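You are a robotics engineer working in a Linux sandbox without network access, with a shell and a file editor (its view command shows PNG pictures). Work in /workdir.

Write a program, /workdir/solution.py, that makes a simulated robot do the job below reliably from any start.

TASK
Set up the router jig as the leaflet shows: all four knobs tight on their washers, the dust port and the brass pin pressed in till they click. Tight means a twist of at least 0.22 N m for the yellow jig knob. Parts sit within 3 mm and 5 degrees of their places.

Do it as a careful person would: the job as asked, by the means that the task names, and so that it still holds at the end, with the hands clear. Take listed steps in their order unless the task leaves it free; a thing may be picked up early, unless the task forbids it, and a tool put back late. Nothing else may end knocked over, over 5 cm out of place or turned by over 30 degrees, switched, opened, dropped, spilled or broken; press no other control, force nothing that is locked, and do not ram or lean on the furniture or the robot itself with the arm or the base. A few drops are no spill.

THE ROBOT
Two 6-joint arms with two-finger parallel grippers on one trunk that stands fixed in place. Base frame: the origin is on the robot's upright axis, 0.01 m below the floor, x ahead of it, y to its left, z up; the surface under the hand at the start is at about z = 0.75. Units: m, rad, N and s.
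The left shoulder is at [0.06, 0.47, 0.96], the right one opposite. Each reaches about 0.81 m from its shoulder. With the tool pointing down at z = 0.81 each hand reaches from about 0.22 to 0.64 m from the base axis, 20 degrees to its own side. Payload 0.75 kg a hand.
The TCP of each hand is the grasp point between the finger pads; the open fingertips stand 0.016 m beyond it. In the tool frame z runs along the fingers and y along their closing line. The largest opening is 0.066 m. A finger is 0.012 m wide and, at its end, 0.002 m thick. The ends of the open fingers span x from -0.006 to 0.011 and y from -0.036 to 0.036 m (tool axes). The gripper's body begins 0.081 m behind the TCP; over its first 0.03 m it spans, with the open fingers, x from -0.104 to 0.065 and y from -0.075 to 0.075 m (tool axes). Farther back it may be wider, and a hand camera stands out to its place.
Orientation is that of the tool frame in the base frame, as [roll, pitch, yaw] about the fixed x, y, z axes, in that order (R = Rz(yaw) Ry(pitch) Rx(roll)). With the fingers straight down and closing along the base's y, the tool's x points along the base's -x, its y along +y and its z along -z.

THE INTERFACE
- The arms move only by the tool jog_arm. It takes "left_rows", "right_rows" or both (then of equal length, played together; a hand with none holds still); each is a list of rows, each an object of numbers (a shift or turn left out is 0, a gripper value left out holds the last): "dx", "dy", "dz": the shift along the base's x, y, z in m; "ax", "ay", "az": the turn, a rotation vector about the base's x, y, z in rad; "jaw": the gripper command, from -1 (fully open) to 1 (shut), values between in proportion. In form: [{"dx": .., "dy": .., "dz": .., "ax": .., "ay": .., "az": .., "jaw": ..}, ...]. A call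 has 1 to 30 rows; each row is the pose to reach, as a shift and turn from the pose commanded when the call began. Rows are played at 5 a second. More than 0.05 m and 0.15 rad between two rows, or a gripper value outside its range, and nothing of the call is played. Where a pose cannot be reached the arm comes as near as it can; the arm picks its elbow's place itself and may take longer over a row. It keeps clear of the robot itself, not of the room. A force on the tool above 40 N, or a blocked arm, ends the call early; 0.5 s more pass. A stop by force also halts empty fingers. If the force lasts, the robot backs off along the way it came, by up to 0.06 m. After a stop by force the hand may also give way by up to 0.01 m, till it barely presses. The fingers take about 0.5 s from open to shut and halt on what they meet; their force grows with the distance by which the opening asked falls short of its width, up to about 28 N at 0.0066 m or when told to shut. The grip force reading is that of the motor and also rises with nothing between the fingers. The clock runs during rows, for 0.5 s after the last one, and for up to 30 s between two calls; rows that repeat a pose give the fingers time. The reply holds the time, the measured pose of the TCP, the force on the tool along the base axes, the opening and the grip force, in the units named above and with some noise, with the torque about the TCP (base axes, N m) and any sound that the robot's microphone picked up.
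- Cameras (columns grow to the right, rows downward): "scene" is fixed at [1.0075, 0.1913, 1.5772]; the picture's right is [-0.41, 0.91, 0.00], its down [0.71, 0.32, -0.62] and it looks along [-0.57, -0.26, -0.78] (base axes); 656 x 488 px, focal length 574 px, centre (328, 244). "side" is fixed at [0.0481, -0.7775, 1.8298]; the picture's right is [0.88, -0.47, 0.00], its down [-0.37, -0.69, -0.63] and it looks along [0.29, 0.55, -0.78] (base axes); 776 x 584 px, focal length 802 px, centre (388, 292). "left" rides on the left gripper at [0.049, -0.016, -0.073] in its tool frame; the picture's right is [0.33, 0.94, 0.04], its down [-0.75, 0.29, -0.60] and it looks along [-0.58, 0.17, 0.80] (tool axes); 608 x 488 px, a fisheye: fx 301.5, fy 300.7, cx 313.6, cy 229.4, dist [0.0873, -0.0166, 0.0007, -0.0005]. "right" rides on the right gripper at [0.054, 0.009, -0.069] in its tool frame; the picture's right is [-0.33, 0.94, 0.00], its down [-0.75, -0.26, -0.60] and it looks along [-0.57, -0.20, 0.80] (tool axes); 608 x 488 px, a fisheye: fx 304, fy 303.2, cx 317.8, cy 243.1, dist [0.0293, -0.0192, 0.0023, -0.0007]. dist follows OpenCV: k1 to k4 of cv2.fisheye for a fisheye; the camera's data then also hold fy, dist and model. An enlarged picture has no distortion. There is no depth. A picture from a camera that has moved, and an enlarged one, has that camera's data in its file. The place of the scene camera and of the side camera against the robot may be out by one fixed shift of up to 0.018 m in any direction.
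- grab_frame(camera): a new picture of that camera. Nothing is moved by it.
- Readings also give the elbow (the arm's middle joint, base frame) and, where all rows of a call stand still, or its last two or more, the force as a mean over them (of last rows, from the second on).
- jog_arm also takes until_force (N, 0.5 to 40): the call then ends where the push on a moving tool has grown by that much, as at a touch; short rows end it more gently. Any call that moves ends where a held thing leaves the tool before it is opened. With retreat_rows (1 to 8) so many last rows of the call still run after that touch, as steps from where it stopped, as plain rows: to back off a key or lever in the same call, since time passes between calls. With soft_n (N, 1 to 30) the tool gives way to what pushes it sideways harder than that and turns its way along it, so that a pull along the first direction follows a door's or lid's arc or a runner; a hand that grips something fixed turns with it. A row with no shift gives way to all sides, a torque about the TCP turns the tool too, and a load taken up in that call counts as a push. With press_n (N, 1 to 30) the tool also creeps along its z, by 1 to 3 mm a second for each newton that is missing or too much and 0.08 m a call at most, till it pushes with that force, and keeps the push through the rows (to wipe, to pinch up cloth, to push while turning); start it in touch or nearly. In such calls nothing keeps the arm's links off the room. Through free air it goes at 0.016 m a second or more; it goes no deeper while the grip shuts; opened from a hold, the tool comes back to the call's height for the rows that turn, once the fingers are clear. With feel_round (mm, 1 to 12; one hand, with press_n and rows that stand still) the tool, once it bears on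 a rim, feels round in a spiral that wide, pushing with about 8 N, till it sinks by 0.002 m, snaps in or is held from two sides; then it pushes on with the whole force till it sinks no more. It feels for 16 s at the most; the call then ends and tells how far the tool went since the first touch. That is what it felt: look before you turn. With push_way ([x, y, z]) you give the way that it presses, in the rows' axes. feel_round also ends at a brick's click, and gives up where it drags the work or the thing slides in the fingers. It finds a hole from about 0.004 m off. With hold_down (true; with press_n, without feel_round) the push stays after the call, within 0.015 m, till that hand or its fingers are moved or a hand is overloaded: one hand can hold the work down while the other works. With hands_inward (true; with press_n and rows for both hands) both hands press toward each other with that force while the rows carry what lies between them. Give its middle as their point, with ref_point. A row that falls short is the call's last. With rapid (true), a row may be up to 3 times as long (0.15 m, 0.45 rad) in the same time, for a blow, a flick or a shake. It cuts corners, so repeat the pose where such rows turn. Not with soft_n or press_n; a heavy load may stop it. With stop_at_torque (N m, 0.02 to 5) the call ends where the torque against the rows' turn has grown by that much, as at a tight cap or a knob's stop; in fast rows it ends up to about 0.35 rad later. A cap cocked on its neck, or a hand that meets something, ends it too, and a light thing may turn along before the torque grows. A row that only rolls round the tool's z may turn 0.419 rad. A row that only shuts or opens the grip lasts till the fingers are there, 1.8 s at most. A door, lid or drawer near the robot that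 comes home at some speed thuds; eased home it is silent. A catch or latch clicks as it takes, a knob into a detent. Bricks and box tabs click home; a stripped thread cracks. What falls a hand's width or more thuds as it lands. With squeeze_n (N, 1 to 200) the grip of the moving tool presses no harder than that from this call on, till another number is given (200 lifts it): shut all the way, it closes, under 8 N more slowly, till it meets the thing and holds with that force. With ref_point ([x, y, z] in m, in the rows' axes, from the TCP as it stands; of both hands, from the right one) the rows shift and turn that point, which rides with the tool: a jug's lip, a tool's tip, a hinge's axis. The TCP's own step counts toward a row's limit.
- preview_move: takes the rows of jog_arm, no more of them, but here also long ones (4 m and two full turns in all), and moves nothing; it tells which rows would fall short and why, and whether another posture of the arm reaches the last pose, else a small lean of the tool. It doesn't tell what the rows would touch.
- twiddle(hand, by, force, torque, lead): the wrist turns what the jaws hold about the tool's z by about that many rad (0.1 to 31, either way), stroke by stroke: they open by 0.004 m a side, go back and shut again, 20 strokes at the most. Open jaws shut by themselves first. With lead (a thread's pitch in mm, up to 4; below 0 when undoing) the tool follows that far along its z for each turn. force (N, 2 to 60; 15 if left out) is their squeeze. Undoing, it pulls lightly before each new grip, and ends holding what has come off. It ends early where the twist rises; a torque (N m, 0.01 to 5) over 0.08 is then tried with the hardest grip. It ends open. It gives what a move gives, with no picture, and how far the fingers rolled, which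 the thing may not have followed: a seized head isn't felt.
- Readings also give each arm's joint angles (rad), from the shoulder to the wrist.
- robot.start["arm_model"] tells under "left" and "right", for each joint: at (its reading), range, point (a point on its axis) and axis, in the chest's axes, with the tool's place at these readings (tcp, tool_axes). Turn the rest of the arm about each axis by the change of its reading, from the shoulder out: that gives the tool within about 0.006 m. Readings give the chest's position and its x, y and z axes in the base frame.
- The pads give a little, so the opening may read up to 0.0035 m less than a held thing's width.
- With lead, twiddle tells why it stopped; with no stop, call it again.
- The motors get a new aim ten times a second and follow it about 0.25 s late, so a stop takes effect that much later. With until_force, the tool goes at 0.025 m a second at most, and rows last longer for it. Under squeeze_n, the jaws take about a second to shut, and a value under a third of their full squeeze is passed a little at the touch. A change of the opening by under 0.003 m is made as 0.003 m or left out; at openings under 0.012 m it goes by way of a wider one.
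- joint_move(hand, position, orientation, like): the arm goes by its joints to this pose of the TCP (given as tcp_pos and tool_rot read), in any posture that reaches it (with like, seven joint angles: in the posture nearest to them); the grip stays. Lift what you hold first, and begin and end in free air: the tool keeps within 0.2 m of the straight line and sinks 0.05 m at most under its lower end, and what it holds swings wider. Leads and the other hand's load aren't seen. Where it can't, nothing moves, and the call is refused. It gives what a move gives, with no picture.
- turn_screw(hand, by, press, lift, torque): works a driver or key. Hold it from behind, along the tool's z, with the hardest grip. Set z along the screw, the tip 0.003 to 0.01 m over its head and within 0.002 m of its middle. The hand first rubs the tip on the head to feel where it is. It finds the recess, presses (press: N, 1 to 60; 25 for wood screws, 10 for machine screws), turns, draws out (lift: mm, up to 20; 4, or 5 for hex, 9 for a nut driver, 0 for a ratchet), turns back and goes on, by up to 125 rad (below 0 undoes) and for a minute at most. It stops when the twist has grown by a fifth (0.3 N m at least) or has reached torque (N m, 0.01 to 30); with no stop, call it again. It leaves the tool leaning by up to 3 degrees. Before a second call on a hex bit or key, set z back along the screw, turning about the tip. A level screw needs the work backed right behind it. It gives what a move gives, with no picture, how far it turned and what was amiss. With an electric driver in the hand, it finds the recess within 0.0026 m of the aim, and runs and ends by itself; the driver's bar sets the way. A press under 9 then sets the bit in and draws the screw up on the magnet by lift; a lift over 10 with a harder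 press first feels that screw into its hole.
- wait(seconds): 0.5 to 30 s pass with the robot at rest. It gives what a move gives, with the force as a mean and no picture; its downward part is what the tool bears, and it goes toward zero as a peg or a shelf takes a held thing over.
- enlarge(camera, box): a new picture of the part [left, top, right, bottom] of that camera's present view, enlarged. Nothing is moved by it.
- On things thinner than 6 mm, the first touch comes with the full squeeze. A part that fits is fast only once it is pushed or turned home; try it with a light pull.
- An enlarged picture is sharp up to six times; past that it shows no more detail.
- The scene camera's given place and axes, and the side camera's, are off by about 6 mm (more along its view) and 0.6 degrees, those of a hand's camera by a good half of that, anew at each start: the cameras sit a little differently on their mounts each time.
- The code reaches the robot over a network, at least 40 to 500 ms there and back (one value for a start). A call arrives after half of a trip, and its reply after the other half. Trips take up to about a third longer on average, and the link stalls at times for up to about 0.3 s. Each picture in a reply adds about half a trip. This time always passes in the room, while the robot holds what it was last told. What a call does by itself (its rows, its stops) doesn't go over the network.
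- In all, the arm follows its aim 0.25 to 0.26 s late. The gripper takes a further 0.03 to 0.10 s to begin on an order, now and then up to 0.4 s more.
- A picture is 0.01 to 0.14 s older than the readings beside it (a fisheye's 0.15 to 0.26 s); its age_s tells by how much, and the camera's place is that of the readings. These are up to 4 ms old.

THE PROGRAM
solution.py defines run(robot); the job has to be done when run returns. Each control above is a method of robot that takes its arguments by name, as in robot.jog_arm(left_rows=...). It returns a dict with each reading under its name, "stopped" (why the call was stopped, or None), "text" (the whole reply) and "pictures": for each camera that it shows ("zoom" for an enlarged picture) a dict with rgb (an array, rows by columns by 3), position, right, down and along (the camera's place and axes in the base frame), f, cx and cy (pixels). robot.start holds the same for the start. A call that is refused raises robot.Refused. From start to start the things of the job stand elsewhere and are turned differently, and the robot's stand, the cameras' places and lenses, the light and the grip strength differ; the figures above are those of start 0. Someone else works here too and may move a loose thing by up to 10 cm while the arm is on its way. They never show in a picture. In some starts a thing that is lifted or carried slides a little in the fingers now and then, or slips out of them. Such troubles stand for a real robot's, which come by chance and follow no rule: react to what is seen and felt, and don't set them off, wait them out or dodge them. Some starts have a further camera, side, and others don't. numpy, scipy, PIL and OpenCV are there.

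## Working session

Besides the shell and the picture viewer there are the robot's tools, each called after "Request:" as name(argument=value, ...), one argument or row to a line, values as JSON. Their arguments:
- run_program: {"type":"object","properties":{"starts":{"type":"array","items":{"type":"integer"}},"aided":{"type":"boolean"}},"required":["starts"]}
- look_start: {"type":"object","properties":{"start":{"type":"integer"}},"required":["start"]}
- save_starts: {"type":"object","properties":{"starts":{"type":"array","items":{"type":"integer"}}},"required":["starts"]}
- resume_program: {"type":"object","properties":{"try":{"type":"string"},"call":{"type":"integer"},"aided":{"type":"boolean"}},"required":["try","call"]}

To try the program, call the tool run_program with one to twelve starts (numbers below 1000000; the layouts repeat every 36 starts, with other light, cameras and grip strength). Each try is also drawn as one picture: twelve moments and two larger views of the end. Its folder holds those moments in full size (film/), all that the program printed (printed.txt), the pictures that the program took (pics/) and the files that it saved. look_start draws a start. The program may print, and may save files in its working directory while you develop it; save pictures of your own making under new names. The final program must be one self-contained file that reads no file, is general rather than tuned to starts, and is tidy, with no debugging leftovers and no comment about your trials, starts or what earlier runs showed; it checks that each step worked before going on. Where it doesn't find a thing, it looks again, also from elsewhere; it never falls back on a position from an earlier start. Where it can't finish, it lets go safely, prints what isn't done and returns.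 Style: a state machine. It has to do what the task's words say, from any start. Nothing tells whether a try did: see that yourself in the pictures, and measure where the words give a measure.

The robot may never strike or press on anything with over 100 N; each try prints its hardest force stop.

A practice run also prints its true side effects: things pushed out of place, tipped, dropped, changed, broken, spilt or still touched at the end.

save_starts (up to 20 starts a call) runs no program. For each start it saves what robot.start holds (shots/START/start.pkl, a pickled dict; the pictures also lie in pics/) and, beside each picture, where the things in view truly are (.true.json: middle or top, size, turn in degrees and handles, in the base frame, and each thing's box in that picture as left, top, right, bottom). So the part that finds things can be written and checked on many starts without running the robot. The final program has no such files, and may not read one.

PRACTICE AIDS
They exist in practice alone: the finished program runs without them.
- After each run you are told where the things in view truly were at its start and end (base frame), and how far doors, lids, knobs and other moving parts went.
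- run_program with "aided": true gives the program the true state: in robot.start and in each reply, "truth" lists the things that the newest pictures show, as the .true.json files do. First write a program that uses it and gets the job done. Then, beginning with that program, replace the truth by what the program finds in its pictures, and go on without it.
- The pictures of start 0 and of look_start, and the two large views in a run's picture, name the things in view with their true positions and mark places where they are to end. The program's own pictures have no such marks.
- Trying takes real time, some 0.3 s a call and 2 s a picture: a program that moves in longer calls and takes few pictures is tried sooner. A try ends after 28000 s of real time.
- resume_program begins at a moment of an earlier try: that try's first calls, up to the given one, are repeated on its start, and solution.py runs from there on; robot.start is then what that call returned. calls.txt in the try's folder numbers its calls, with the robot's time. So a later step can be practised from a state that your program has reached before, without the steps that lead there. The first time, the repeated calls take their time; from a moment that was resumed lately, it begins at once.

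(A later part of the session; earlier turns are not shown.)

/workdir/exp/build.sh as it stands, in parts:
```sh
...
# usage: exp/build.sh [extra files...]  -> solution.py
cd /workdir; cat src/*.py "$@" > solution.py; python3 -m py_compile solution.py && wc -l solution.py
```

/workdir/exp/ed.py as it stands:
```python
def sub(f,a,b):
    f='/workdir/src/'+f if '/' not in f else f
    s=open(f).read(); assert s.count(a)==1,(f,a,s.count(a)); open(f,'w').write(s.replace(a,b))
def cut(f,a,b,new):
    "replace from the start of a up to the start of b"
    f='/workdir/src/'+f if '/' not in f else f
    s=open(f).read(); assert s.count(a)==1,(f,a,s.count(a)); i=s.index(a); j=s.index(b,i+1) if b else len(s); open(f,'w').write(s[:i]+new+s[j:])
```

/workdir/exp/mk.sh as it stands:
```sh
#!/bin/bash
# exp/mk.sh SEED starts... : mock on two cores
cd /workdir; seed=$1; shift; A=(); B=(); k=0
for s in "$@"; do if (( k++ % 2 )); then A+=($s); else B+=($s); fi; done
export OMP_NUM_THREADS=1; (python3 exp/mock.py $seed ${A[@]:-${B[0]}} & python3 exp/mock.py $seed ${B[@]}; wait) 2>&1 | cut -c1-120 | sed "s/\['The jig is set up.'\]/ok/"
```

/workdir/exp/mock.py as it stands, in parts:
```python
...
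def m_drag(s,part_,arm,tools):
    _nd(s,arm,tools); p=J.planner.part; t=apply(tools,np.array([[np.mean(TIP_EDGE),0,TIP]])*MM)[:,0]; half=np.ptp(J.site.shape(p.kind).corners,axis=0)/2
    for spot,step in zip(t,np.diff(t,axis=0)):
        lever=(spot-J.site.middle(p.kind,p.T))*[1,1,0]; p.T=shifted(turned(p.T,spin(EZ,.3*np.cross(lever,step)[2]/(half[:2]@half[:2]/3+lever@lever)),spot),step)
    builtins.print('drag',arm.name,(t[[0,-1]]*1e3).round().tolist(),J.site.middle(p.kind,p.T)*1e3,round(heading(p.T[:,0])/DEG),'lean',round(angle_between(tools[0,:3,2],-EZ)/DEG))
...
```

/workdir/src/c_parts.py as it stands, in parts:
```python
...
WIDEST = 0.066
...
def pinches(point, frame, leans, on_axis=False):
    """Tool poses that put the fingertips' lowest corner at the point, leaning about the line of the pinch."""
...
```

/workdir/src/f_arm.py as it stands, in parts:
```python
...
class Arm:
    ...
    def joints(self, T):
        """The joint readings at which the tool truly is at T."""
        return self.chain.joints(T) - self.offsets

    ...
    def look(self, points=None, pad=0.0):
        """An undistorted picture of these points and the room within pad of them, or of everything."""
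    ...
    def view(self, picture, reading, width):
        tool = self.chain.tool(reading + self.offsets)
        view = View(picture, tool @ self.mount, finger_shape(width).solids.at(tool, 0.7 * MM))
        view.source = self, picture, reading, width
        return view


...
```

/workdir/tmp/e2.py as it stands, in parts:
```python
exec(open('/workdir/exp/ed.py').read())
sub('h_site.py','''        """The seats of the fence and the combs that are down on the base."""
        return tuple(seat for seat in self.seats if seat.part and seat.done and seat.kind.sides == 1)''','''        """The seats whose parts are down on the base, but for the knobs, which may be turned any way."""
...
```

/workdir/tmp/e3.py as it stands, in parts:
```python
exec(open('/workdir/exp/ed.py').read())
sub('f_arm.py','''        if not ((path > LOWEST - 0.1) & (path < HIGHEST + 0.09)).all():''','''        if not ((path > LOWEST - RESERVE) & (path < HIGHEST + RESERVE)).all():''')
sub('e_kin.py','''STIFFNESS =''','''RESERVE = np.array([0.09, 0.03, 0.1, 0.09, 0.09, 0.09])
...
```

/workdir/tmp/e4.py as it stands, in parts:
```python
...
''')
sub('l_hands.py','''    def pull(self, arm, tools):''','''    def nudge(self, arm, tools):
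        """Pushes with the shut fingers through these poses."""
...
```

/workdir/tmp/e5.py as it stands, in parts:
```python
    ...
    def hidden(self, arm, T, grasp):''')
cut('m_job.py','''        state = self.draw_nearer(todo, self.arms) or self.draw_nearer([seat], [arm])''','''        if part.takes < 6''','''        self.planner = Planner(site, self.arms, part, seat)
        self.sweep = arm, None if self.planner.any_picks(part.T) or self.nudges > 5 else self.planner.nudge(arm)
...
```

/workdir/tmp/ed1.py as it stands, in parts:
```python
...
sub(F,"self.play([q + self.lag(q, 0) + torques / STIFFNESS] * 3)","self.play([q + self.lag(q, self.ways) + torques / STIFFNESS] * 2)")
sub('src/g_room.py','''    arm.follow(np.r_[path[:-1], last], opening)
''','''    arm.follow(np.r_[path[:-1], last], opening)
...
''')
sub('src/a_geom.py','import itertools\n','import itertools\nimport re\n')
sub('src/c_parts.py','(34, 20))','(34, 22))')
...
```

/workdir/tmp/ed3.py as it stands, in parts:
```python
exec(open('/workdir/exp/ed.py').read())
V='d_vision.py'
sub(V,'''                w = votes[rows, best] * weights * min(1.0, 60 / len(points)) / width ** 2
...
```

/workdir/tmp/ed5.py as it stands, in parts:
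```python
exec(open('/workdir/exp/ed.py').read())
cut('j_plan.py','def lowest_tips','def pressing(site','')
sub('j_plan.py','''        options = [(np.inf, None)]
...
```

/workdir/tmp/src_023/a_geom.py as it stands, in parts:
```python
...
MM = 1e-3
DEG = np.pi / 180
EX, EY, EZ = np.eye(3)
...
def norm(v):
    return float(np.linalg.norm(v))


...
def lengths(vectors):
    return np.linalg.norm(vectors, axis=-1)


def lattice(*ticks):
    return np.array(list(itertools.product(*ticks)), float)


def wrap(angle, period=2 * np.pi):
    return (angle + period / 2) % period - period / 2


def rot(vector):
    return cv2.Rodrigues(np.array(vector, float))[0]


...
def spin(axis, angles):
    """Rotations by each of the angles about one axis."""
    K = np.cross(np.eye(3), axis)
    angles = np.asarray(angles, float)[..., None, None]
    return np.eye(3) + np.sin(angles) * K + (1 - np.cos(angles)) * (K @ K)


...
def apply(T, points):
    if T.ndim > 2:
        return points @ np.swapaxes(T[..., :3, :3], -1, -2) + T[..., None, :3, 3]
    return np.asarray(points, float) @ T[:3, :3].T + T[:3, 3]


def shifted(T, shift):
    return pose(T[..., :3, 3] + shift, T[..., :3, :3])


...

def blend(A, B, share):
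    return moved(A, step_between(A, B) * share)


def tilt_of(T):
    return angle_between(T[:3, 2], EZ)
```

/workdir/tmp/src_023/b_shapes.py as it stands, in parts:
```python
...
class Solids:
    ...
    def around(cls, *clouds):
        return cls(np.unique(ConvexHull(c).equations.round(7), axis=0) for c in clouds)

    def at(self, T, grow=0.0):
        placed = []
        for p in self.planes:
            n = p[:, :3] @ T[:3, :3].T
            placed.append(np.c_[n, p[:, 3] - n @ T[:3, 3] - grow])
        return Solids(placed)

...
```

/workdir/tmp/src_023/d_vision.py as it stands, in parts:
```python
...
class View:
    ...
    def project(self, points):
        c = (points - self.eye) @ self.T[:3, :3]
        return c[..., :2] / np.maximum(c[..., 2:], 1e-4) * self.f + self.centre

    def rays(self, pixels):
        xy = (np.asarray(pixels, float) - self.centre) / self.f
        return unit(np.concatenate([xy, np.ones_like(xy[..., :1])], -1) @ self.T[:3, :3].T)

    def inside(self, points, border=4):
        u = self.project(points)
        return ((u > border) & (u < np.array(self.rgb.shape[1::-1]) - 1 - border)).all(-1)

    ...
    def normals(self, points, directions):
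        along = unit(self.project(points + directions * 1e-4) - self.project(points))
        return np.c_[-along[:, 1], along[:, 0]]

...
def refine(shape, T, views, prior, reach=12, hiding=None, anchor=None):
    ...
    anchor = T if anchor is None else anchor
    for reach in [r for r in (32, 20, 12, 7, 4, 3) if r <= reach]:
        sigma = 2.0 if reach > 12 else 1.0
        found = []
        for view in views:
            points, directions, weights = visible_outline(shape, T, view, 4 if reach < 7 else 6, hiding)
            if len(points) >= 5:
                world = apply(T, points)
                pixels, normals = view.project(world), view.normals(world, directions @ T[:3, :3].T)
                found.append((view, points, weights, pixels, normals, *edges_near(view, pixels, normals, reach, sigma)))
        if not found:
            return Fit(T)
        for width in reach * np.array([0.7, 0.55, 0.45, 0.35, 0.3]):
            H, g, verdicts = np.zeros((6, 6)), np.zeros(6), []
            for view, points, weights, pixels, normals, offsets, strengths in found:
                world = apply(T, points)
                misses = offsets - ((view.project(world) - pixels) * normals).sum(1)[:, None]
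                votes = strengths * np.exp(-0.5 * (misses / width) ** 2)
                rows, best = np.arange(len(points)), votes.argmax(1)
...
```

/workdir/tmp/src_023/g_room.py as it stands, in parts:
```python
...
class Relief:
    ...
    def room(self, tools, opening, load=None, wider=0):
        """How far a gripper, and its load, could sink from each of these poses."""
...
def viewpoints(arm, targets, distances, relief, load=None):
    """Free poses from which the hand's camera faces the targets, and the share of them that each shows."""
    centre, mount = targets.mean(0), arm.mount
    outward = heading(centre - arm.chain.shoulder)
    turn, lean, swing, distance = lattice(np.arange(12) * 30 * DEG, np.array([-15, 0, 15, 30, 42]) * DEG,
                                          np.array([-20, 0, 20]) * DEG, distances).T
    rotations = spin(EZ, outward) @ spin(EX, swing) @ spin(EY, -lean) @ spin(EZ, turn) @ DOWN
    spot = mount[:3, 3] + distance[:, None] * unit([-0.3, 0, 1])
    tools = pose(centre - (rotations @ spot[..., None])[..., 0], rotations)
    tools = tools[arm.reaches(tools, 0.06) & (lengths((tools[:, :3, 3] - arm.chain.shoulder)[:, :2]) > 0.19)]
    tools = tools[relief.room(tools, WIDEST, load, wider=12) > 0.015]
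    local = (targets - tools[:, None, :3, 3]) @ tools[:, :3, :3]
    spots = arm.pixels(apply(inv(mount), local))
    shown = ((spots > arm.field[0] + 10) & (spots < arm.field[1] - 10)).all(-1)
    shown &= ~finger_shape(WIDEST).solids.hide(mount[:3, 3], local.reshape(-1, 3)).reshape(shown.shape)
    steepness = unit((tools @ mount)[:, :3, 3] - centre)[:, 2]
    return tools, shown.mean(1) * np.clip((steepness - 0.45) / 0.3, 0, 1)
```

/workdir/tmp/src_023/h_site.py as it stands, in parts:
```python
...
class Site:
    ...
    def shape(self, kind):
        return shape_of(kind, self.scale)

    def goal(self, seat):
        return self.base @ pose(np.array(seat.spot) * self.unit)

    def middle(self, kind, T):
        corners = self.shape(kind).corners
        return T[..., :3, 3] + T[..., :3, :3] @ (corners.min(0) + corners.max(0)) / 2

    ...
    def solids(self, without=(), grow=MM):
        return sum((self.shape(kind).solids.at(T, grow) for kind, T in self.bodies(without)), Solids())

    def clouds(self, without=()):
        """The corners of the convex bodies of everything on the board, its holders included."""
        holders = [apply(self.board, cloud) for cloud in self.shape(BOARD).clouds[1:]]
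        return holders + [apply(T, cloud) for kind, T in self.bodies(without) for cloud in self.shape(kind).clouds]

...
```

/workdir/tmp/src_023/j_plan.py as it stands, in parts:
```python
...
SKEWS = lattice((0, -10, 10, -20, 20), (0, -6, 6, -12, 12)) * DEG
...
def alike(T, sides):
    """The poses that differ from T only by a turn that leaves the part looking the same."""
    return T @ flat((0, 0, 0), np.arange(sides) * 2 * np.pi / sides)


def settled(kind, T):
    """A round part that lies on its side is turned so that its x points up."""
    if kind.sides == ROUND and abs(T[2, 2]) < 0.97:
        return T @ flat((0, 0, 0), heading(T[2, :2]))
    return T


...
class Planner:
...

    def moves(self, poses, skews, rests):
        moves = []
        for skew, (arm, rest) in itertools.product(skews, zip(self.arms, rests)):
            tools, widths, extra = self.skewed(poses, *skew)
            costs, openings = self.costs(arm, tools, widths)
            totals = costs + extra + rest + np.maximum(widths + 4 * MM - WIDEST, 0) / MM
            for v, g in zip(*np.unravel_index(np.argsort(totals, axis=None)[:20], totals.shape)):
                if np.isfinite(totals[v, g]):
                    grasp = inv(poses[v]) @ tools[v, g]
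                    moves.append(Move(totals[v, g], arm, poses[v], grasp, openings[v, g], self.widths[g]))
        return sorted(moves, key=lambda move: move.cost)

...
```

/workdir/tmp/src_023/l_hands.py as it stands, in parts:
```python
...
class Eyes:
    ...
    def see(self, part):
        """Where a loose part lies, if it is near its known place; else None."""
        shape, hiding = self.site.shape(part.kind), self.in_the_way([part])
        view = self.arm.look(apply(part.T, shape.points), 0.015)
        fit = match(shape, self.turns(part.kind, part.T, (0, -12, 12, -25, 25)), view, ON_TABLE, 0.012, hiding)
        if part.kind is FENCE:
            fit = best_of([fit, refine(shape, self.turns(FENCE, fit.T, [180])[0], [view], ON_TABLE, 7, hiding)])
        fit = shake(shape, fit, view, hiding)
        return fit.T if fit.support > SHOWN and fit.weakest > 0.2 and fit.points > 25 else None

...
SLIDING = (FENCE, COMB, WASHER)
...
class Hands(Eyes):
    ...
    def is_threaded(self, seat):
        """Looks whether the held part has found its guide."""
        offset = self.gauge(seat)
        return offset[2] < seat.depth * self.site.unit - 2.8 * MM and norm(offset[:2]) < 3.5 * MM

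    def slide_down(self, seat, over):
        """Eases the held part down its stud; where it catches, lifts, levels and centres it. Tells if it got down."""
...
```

```bash
cd /workdir && for n in 192 1289 1336 1429 1573 1613 1615 1742 1764 1770 1938 2151 2483; do sed -n ${n}p solution.py; done; grep -n "viewpoints(" solution.py; grep -n "press_n" solution.py; grep -n -w -E "blend|wrap|rays" exp/*.py | cut -c1-80 | head
```

```text
        points = np.concatenate([np.linspace(e[:3], e[3:6], int(norm(e[:3] - e[3:6]) / (6 * MM)) + 2) for e in self.edges])
        routes.append((min(np.where(away < 0.015, near, far).min(), 0), -rise, np.r_[up[1:-1], across[::3], down[::-1]]))
        clouds += [apply(front, lattice((-0.6, 0.4), (side * (end + step), side), (z,))) for step, z in ((0, 0.075), (0.04, 0.12))]
        return [(around(1), 0), (around(0.11 + 0.05 * min(variety, 2)), 0.75), (around(0.01), 1)] + [(c, 0) for c in taken]
        chosen = np.random.default_rng(self.part.failures + self.part.takes // 3).permutation(np.flatnonzero(free[0]))[:500]
        """The ways to take the part up at all, those first after which it can be let go most nearly as it should lie."""
        return self.moves(alike(settled(self.kind, T), self.kind.sides), SKEWS, [20 * (1 - from_above)] * len(self.arms))
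        self.things = [apply(p.T, site.shape(p.kind).points[::len(site.shape(p.kind).points) // 40 + 1]) for p in site.loose]
        grasps = np.concatenate([pinches(point, spin(EZ, yaw * DEG), np.arange(-50, 51, 10) * DEG) for yaw in range(0, 180, 15)])
            costs = np.where(np.abs(arm.joints(tools[0]) - arm.joints(tools[-1])).max(1) < 1.5, first + last + 6 * askew, np.inf)
                solids += site.shape(seat.kind).solids.at(shifted(site.goal(seat), EZ * 0.65 * seat.depth * site.unit), MM)
            if self.is_threaded(seat) and (seat.kind not in SLIDING or self.slide_down(seat, over) or self.is_threaded(seat)):
            gaps = [(lengths(apply(p.T, site.shape(p.kind).points) - middle).min(), p) for p in site.loose if p is not part]
1300:def viewpoints(arm, targets, distances, relief, load=None):
1834:    tools, shown = viewpoints(arm, targets, [distance], relief)
1849:    tools, shown = viewpoints(arm, targets, [0.2, 0.27, 0.35], relief)
981:        if "press_n" in options or not whole:
```

```bash
cd /workdir && python3 - <<'E'
exec(open('/workdir/exp/ed.py').read())
cut('a_geom.py','def wrap(','def rot(','')
cut('a_geom.py','def blend(','def tilt_of','')
cut('d_vision.py','    def rays(','    def inside','')
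sub('d_vision.py','''    pixels, normals = view.project(world), view.normals(world, directions @ T[:3, :3].T)
    middle = world.mean(0)
''','''    middle, normals = world.mean(0), view.normals(world, directions @ T[:3, :3].T)
''')
s=open('src/d_vision.py').read().replace('field_','edges'); open('src/d_vision.py','w').write(s)
sub('b_shapes.py','''        points = np.concatenate([np.linspace(e[:3], e[3:6], int(norm(e[:3] - e[3:6]) / (6 * MM)) + 2) for e in self.edges])
''','''        ends = zip(self.edges[:, :3], self.edges[:, 3:6])
        points = np.concatenate([np.linspace(a, b, int(norm(a - b) / (6 * MM)) + 2) for a, b in ends])
''')
sub('g_room.py','''        routes.append((min(np.where(away < 0.015, near, far).min(), 0), -rise, np.r_[up[1:-1], across[::3], down[::-1]]))
        if routes[-1][0] == 0:''','''        room = np.where(away < 0.015, near, far).min()
        routes.append((min(room, 0), -rise, np.r_[up[1:-1], across[::3], down[::-1]]))
        if room >= 0:''')
sub('g_room.py','def viewpoints(arm, targets, distances, relief, load=None):','def viewpoints(arm, targets, distances, relief):')
sub('g_room.py','relief.room(tools, WIDEST, load, wider=12) > 0.015','relief.room(tools, WIDEST, wider=12) > 0.015')
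sub('f_arm.py','if "press_n" in options or not whole:','if not whole:')
sub('h_site.py','''        clouds += [apply(front, lattice((-0.6, 0.4), (side * (end + step), side), (z,))) for step, z in ((0, 0.075), (0.04, 0.12))]
''','''        for step, z in ((0, 0.075), (0.04, 0.12)):
            clouds.append(apply(front, lattice((-0.6, 0.4), (side * (end + step), side), (z,))))
''')
sub('h_site.py','''        return [(around(1), 0), (around(0.11 + 0.05 * min(variety, 2)), 0.75), (around(0.01), 1)] + [(c, 0) for c in taken]
''','''        zones = [(around(1), 0), (around(0.11 + 0.05 * min(variety, 2)), 0.75), (around(0.01), 1)]
        return zones + [(cloud, 0) for cloud in taken]
''')
sub('j_plan.py','''        chosen = np.random.default_rng(self.part.failures + self.part.takes // 3).permutation(np.flatnonzero(free[0]))[:500]
''','''        chance = np.random.default_rng(self.part.failures + self.part.takes // 3)
        chosen = chance.permutation(np.flatnonzero(free[0]))[:500]
''')
cut('j_plan.py','''        """The ways to take the part up at all''','    def moves','''        """The ways to take the part up at all; the best are those that let it be put down most nearly right."""
        awry = 1 + self.grasps[:, :3, 2] @ self.kind.lies[0][2]
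        return self.moves(alike(settled(self.kind, T), self.kind.sides), SKEWS, [20 * awry] * len(self.arms))

''')
sub('k_drag.py','''        self.things = [apply(p.T, site.shape(p.kind).points[::len(site.shape(p.kind).points) // 40 + 1]) for p in site.loose]
        self.things += site.clouds()[:2]
''','''        clouds = [site.points(part) for part in site.loose]
        self.things = [points[::len(points) // 40 + 1] for points in clouds] + site.clouds()[:2]
''')
sub('h_site.py','''    def middle(self, kind, T):''','''    def points(self, part):
        return apply(part.T, self.shape(part.kind).points)

    def middle(self, kind, T):''')
sub('k_drag.py','''        grasps = np.concatenate([pinches(point, spin(EZ, yaw * DEG), np.arange(-50, 51, 10) * DEG) for yaw in range(0, 180, 15)])
''','''        frames, leans = spin(EZ, np.arange(0, 180, 15) * DEG), np.arange(-50, 51, 10) * DEG
        grasps = np.concatenate([pinches(point, frame, leans) for frame in frames])
''')
sub('k_drag.py','''            costs = np.where(np.abs(arm.joints(tools[0]) - arm.joints(tools[-1])).max(1) < 1.5, first + last + 6 * askew, np.inf)
''','''            smooth = np.abs(arm.joints(tools[0]) - arm.joints(tools[-1])).max(1) < 1.5
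            costs = np.where(smooth, first + last + 6 * askew, np.inf)
''')
sub('l_hands.py','''                solids += site.shape(seat.kind).solids.at(shifted(site.goal(seat), EZ * 0.65 * seat.depth * site.unit), MM)
''','''                high = shifted(site.goal(seat), EZ * 0.65 * seat.depth * site.unit)
                solids += site.shape(seat.kind).solids.at(high, MM)
''')
sub('l_hands.py','''            if self.is_threaded(seat) and (seat.kind not in SLIDING or self.slide_down(seat, over) or self.is_threaded(seat)):
                return
''','''            if not self.is_threaded(seat):
                continue
            if seat.kind not in SLIDING or self.slide_down(seat, over) or self.is_threaded(seat):
                return
''')
sub('m_job.py','''[(lengths(apply(p.T, site.shape(p.kind).points) - middle).min(), p) for p in site.loose if p is not part]''','''[(lengths(site.points(other) - middle).min(), other) for other in site.loose if other is not part]''')
sub('l_hands.py','view = self.arm.look(apply(part.T, shape.points), 0.015)','view = self.arm.look(self.site.points(part), 0.015)')
import glob,re
for k,f in enumerate(sorted(glob.glob('src/*.py'))):
    s=re.sub(r'\n{4,}','\n\n\n',open(f).read().strip('\n')); open(f,'w').write(('\n\n' if k else '')+s+'\n')
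E
exp/build.sh; python3 exp/lint.py; exp/mk.sh 2 8 0 4 30 5 21 33 13
```

```text
2644 solution.py
long>120: []
unused ['_', '__add__', '__init__', 'calibrate', 'carry', 'check', 'choose', 'finish', 'recover']
0 takes=14 pulls=1 17s ok 
8 takes=4 pulls=5 27s ["DRAG: Hands.drag() missing 1 required positional argument: 'tools'", "DRAG: Hands.drag() missing
4 takes=17 pulls=3 14s ok 
30 takes=15 pulls=3 30s ok 
5 takes=15 pulls=3 11s ok 
21 takes=18 pulls=2 19s ok 
13 takes=14 pulls=2 9s ok 
33 takes=21 pulls=4 56s ok 
```

```bash
cd /workdir && grep -n -A4 "def m_drag" exp/mock.py | cut -c1-200; sed -i '/def m_drag/,+3 s/(s,arm,tools)/(s,part_,arm,tools)/' exp/mock.py; exp/mk.sh 2 8 8; grep -n -E "open\(|pickle|truth|import os" solution.py
```

```text
28:def m_drag(s,part_,arm,tools):
29-    _nd(s,arm,tools); p=J.planner.part; t=apply(tools,np.array([[np.mean(TIP_EDGE),0,TIP]])*MM)[:,0]; half=np.ptp(J.site.shape(p.kind).corners,axis=0)/2
30-    for spot,step in zip(t,np.diff(t,axis=0)):
31-        lever=(spot-J.site.middle(p.kind,p.T))*[1,1,0]; p.T=shifted(turned(p.T,spin(EZ,.3*np.cross(lever,step)[2]/(half[:2]@half[:2]/3+lever@lever)),spot),step)
32-    builtins.print('drag',arm.name,(t[[0,-1]]*1e3).round().tolist(),J.site.middle(p.kind,p.T)*1e3,round(heading(p.T[:,0])/DEG),'lean',round(angle_between(tools[0,:3,2],-EZ)/DEG))
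drag left [[657.0, 109.0, 767.0], [659.0, 179.0, 767.0]] [661.46 160.79 751.02] -96 lean 36
8 takes=16 pulls=3 41s ok 
drag left [[657.0, 109.0, 767.0], [659.0, 179.0, 767.0]] [661.46 160.79 751.02] -96 lean 36
8 takes=16 pulls=3 42s ok 
```

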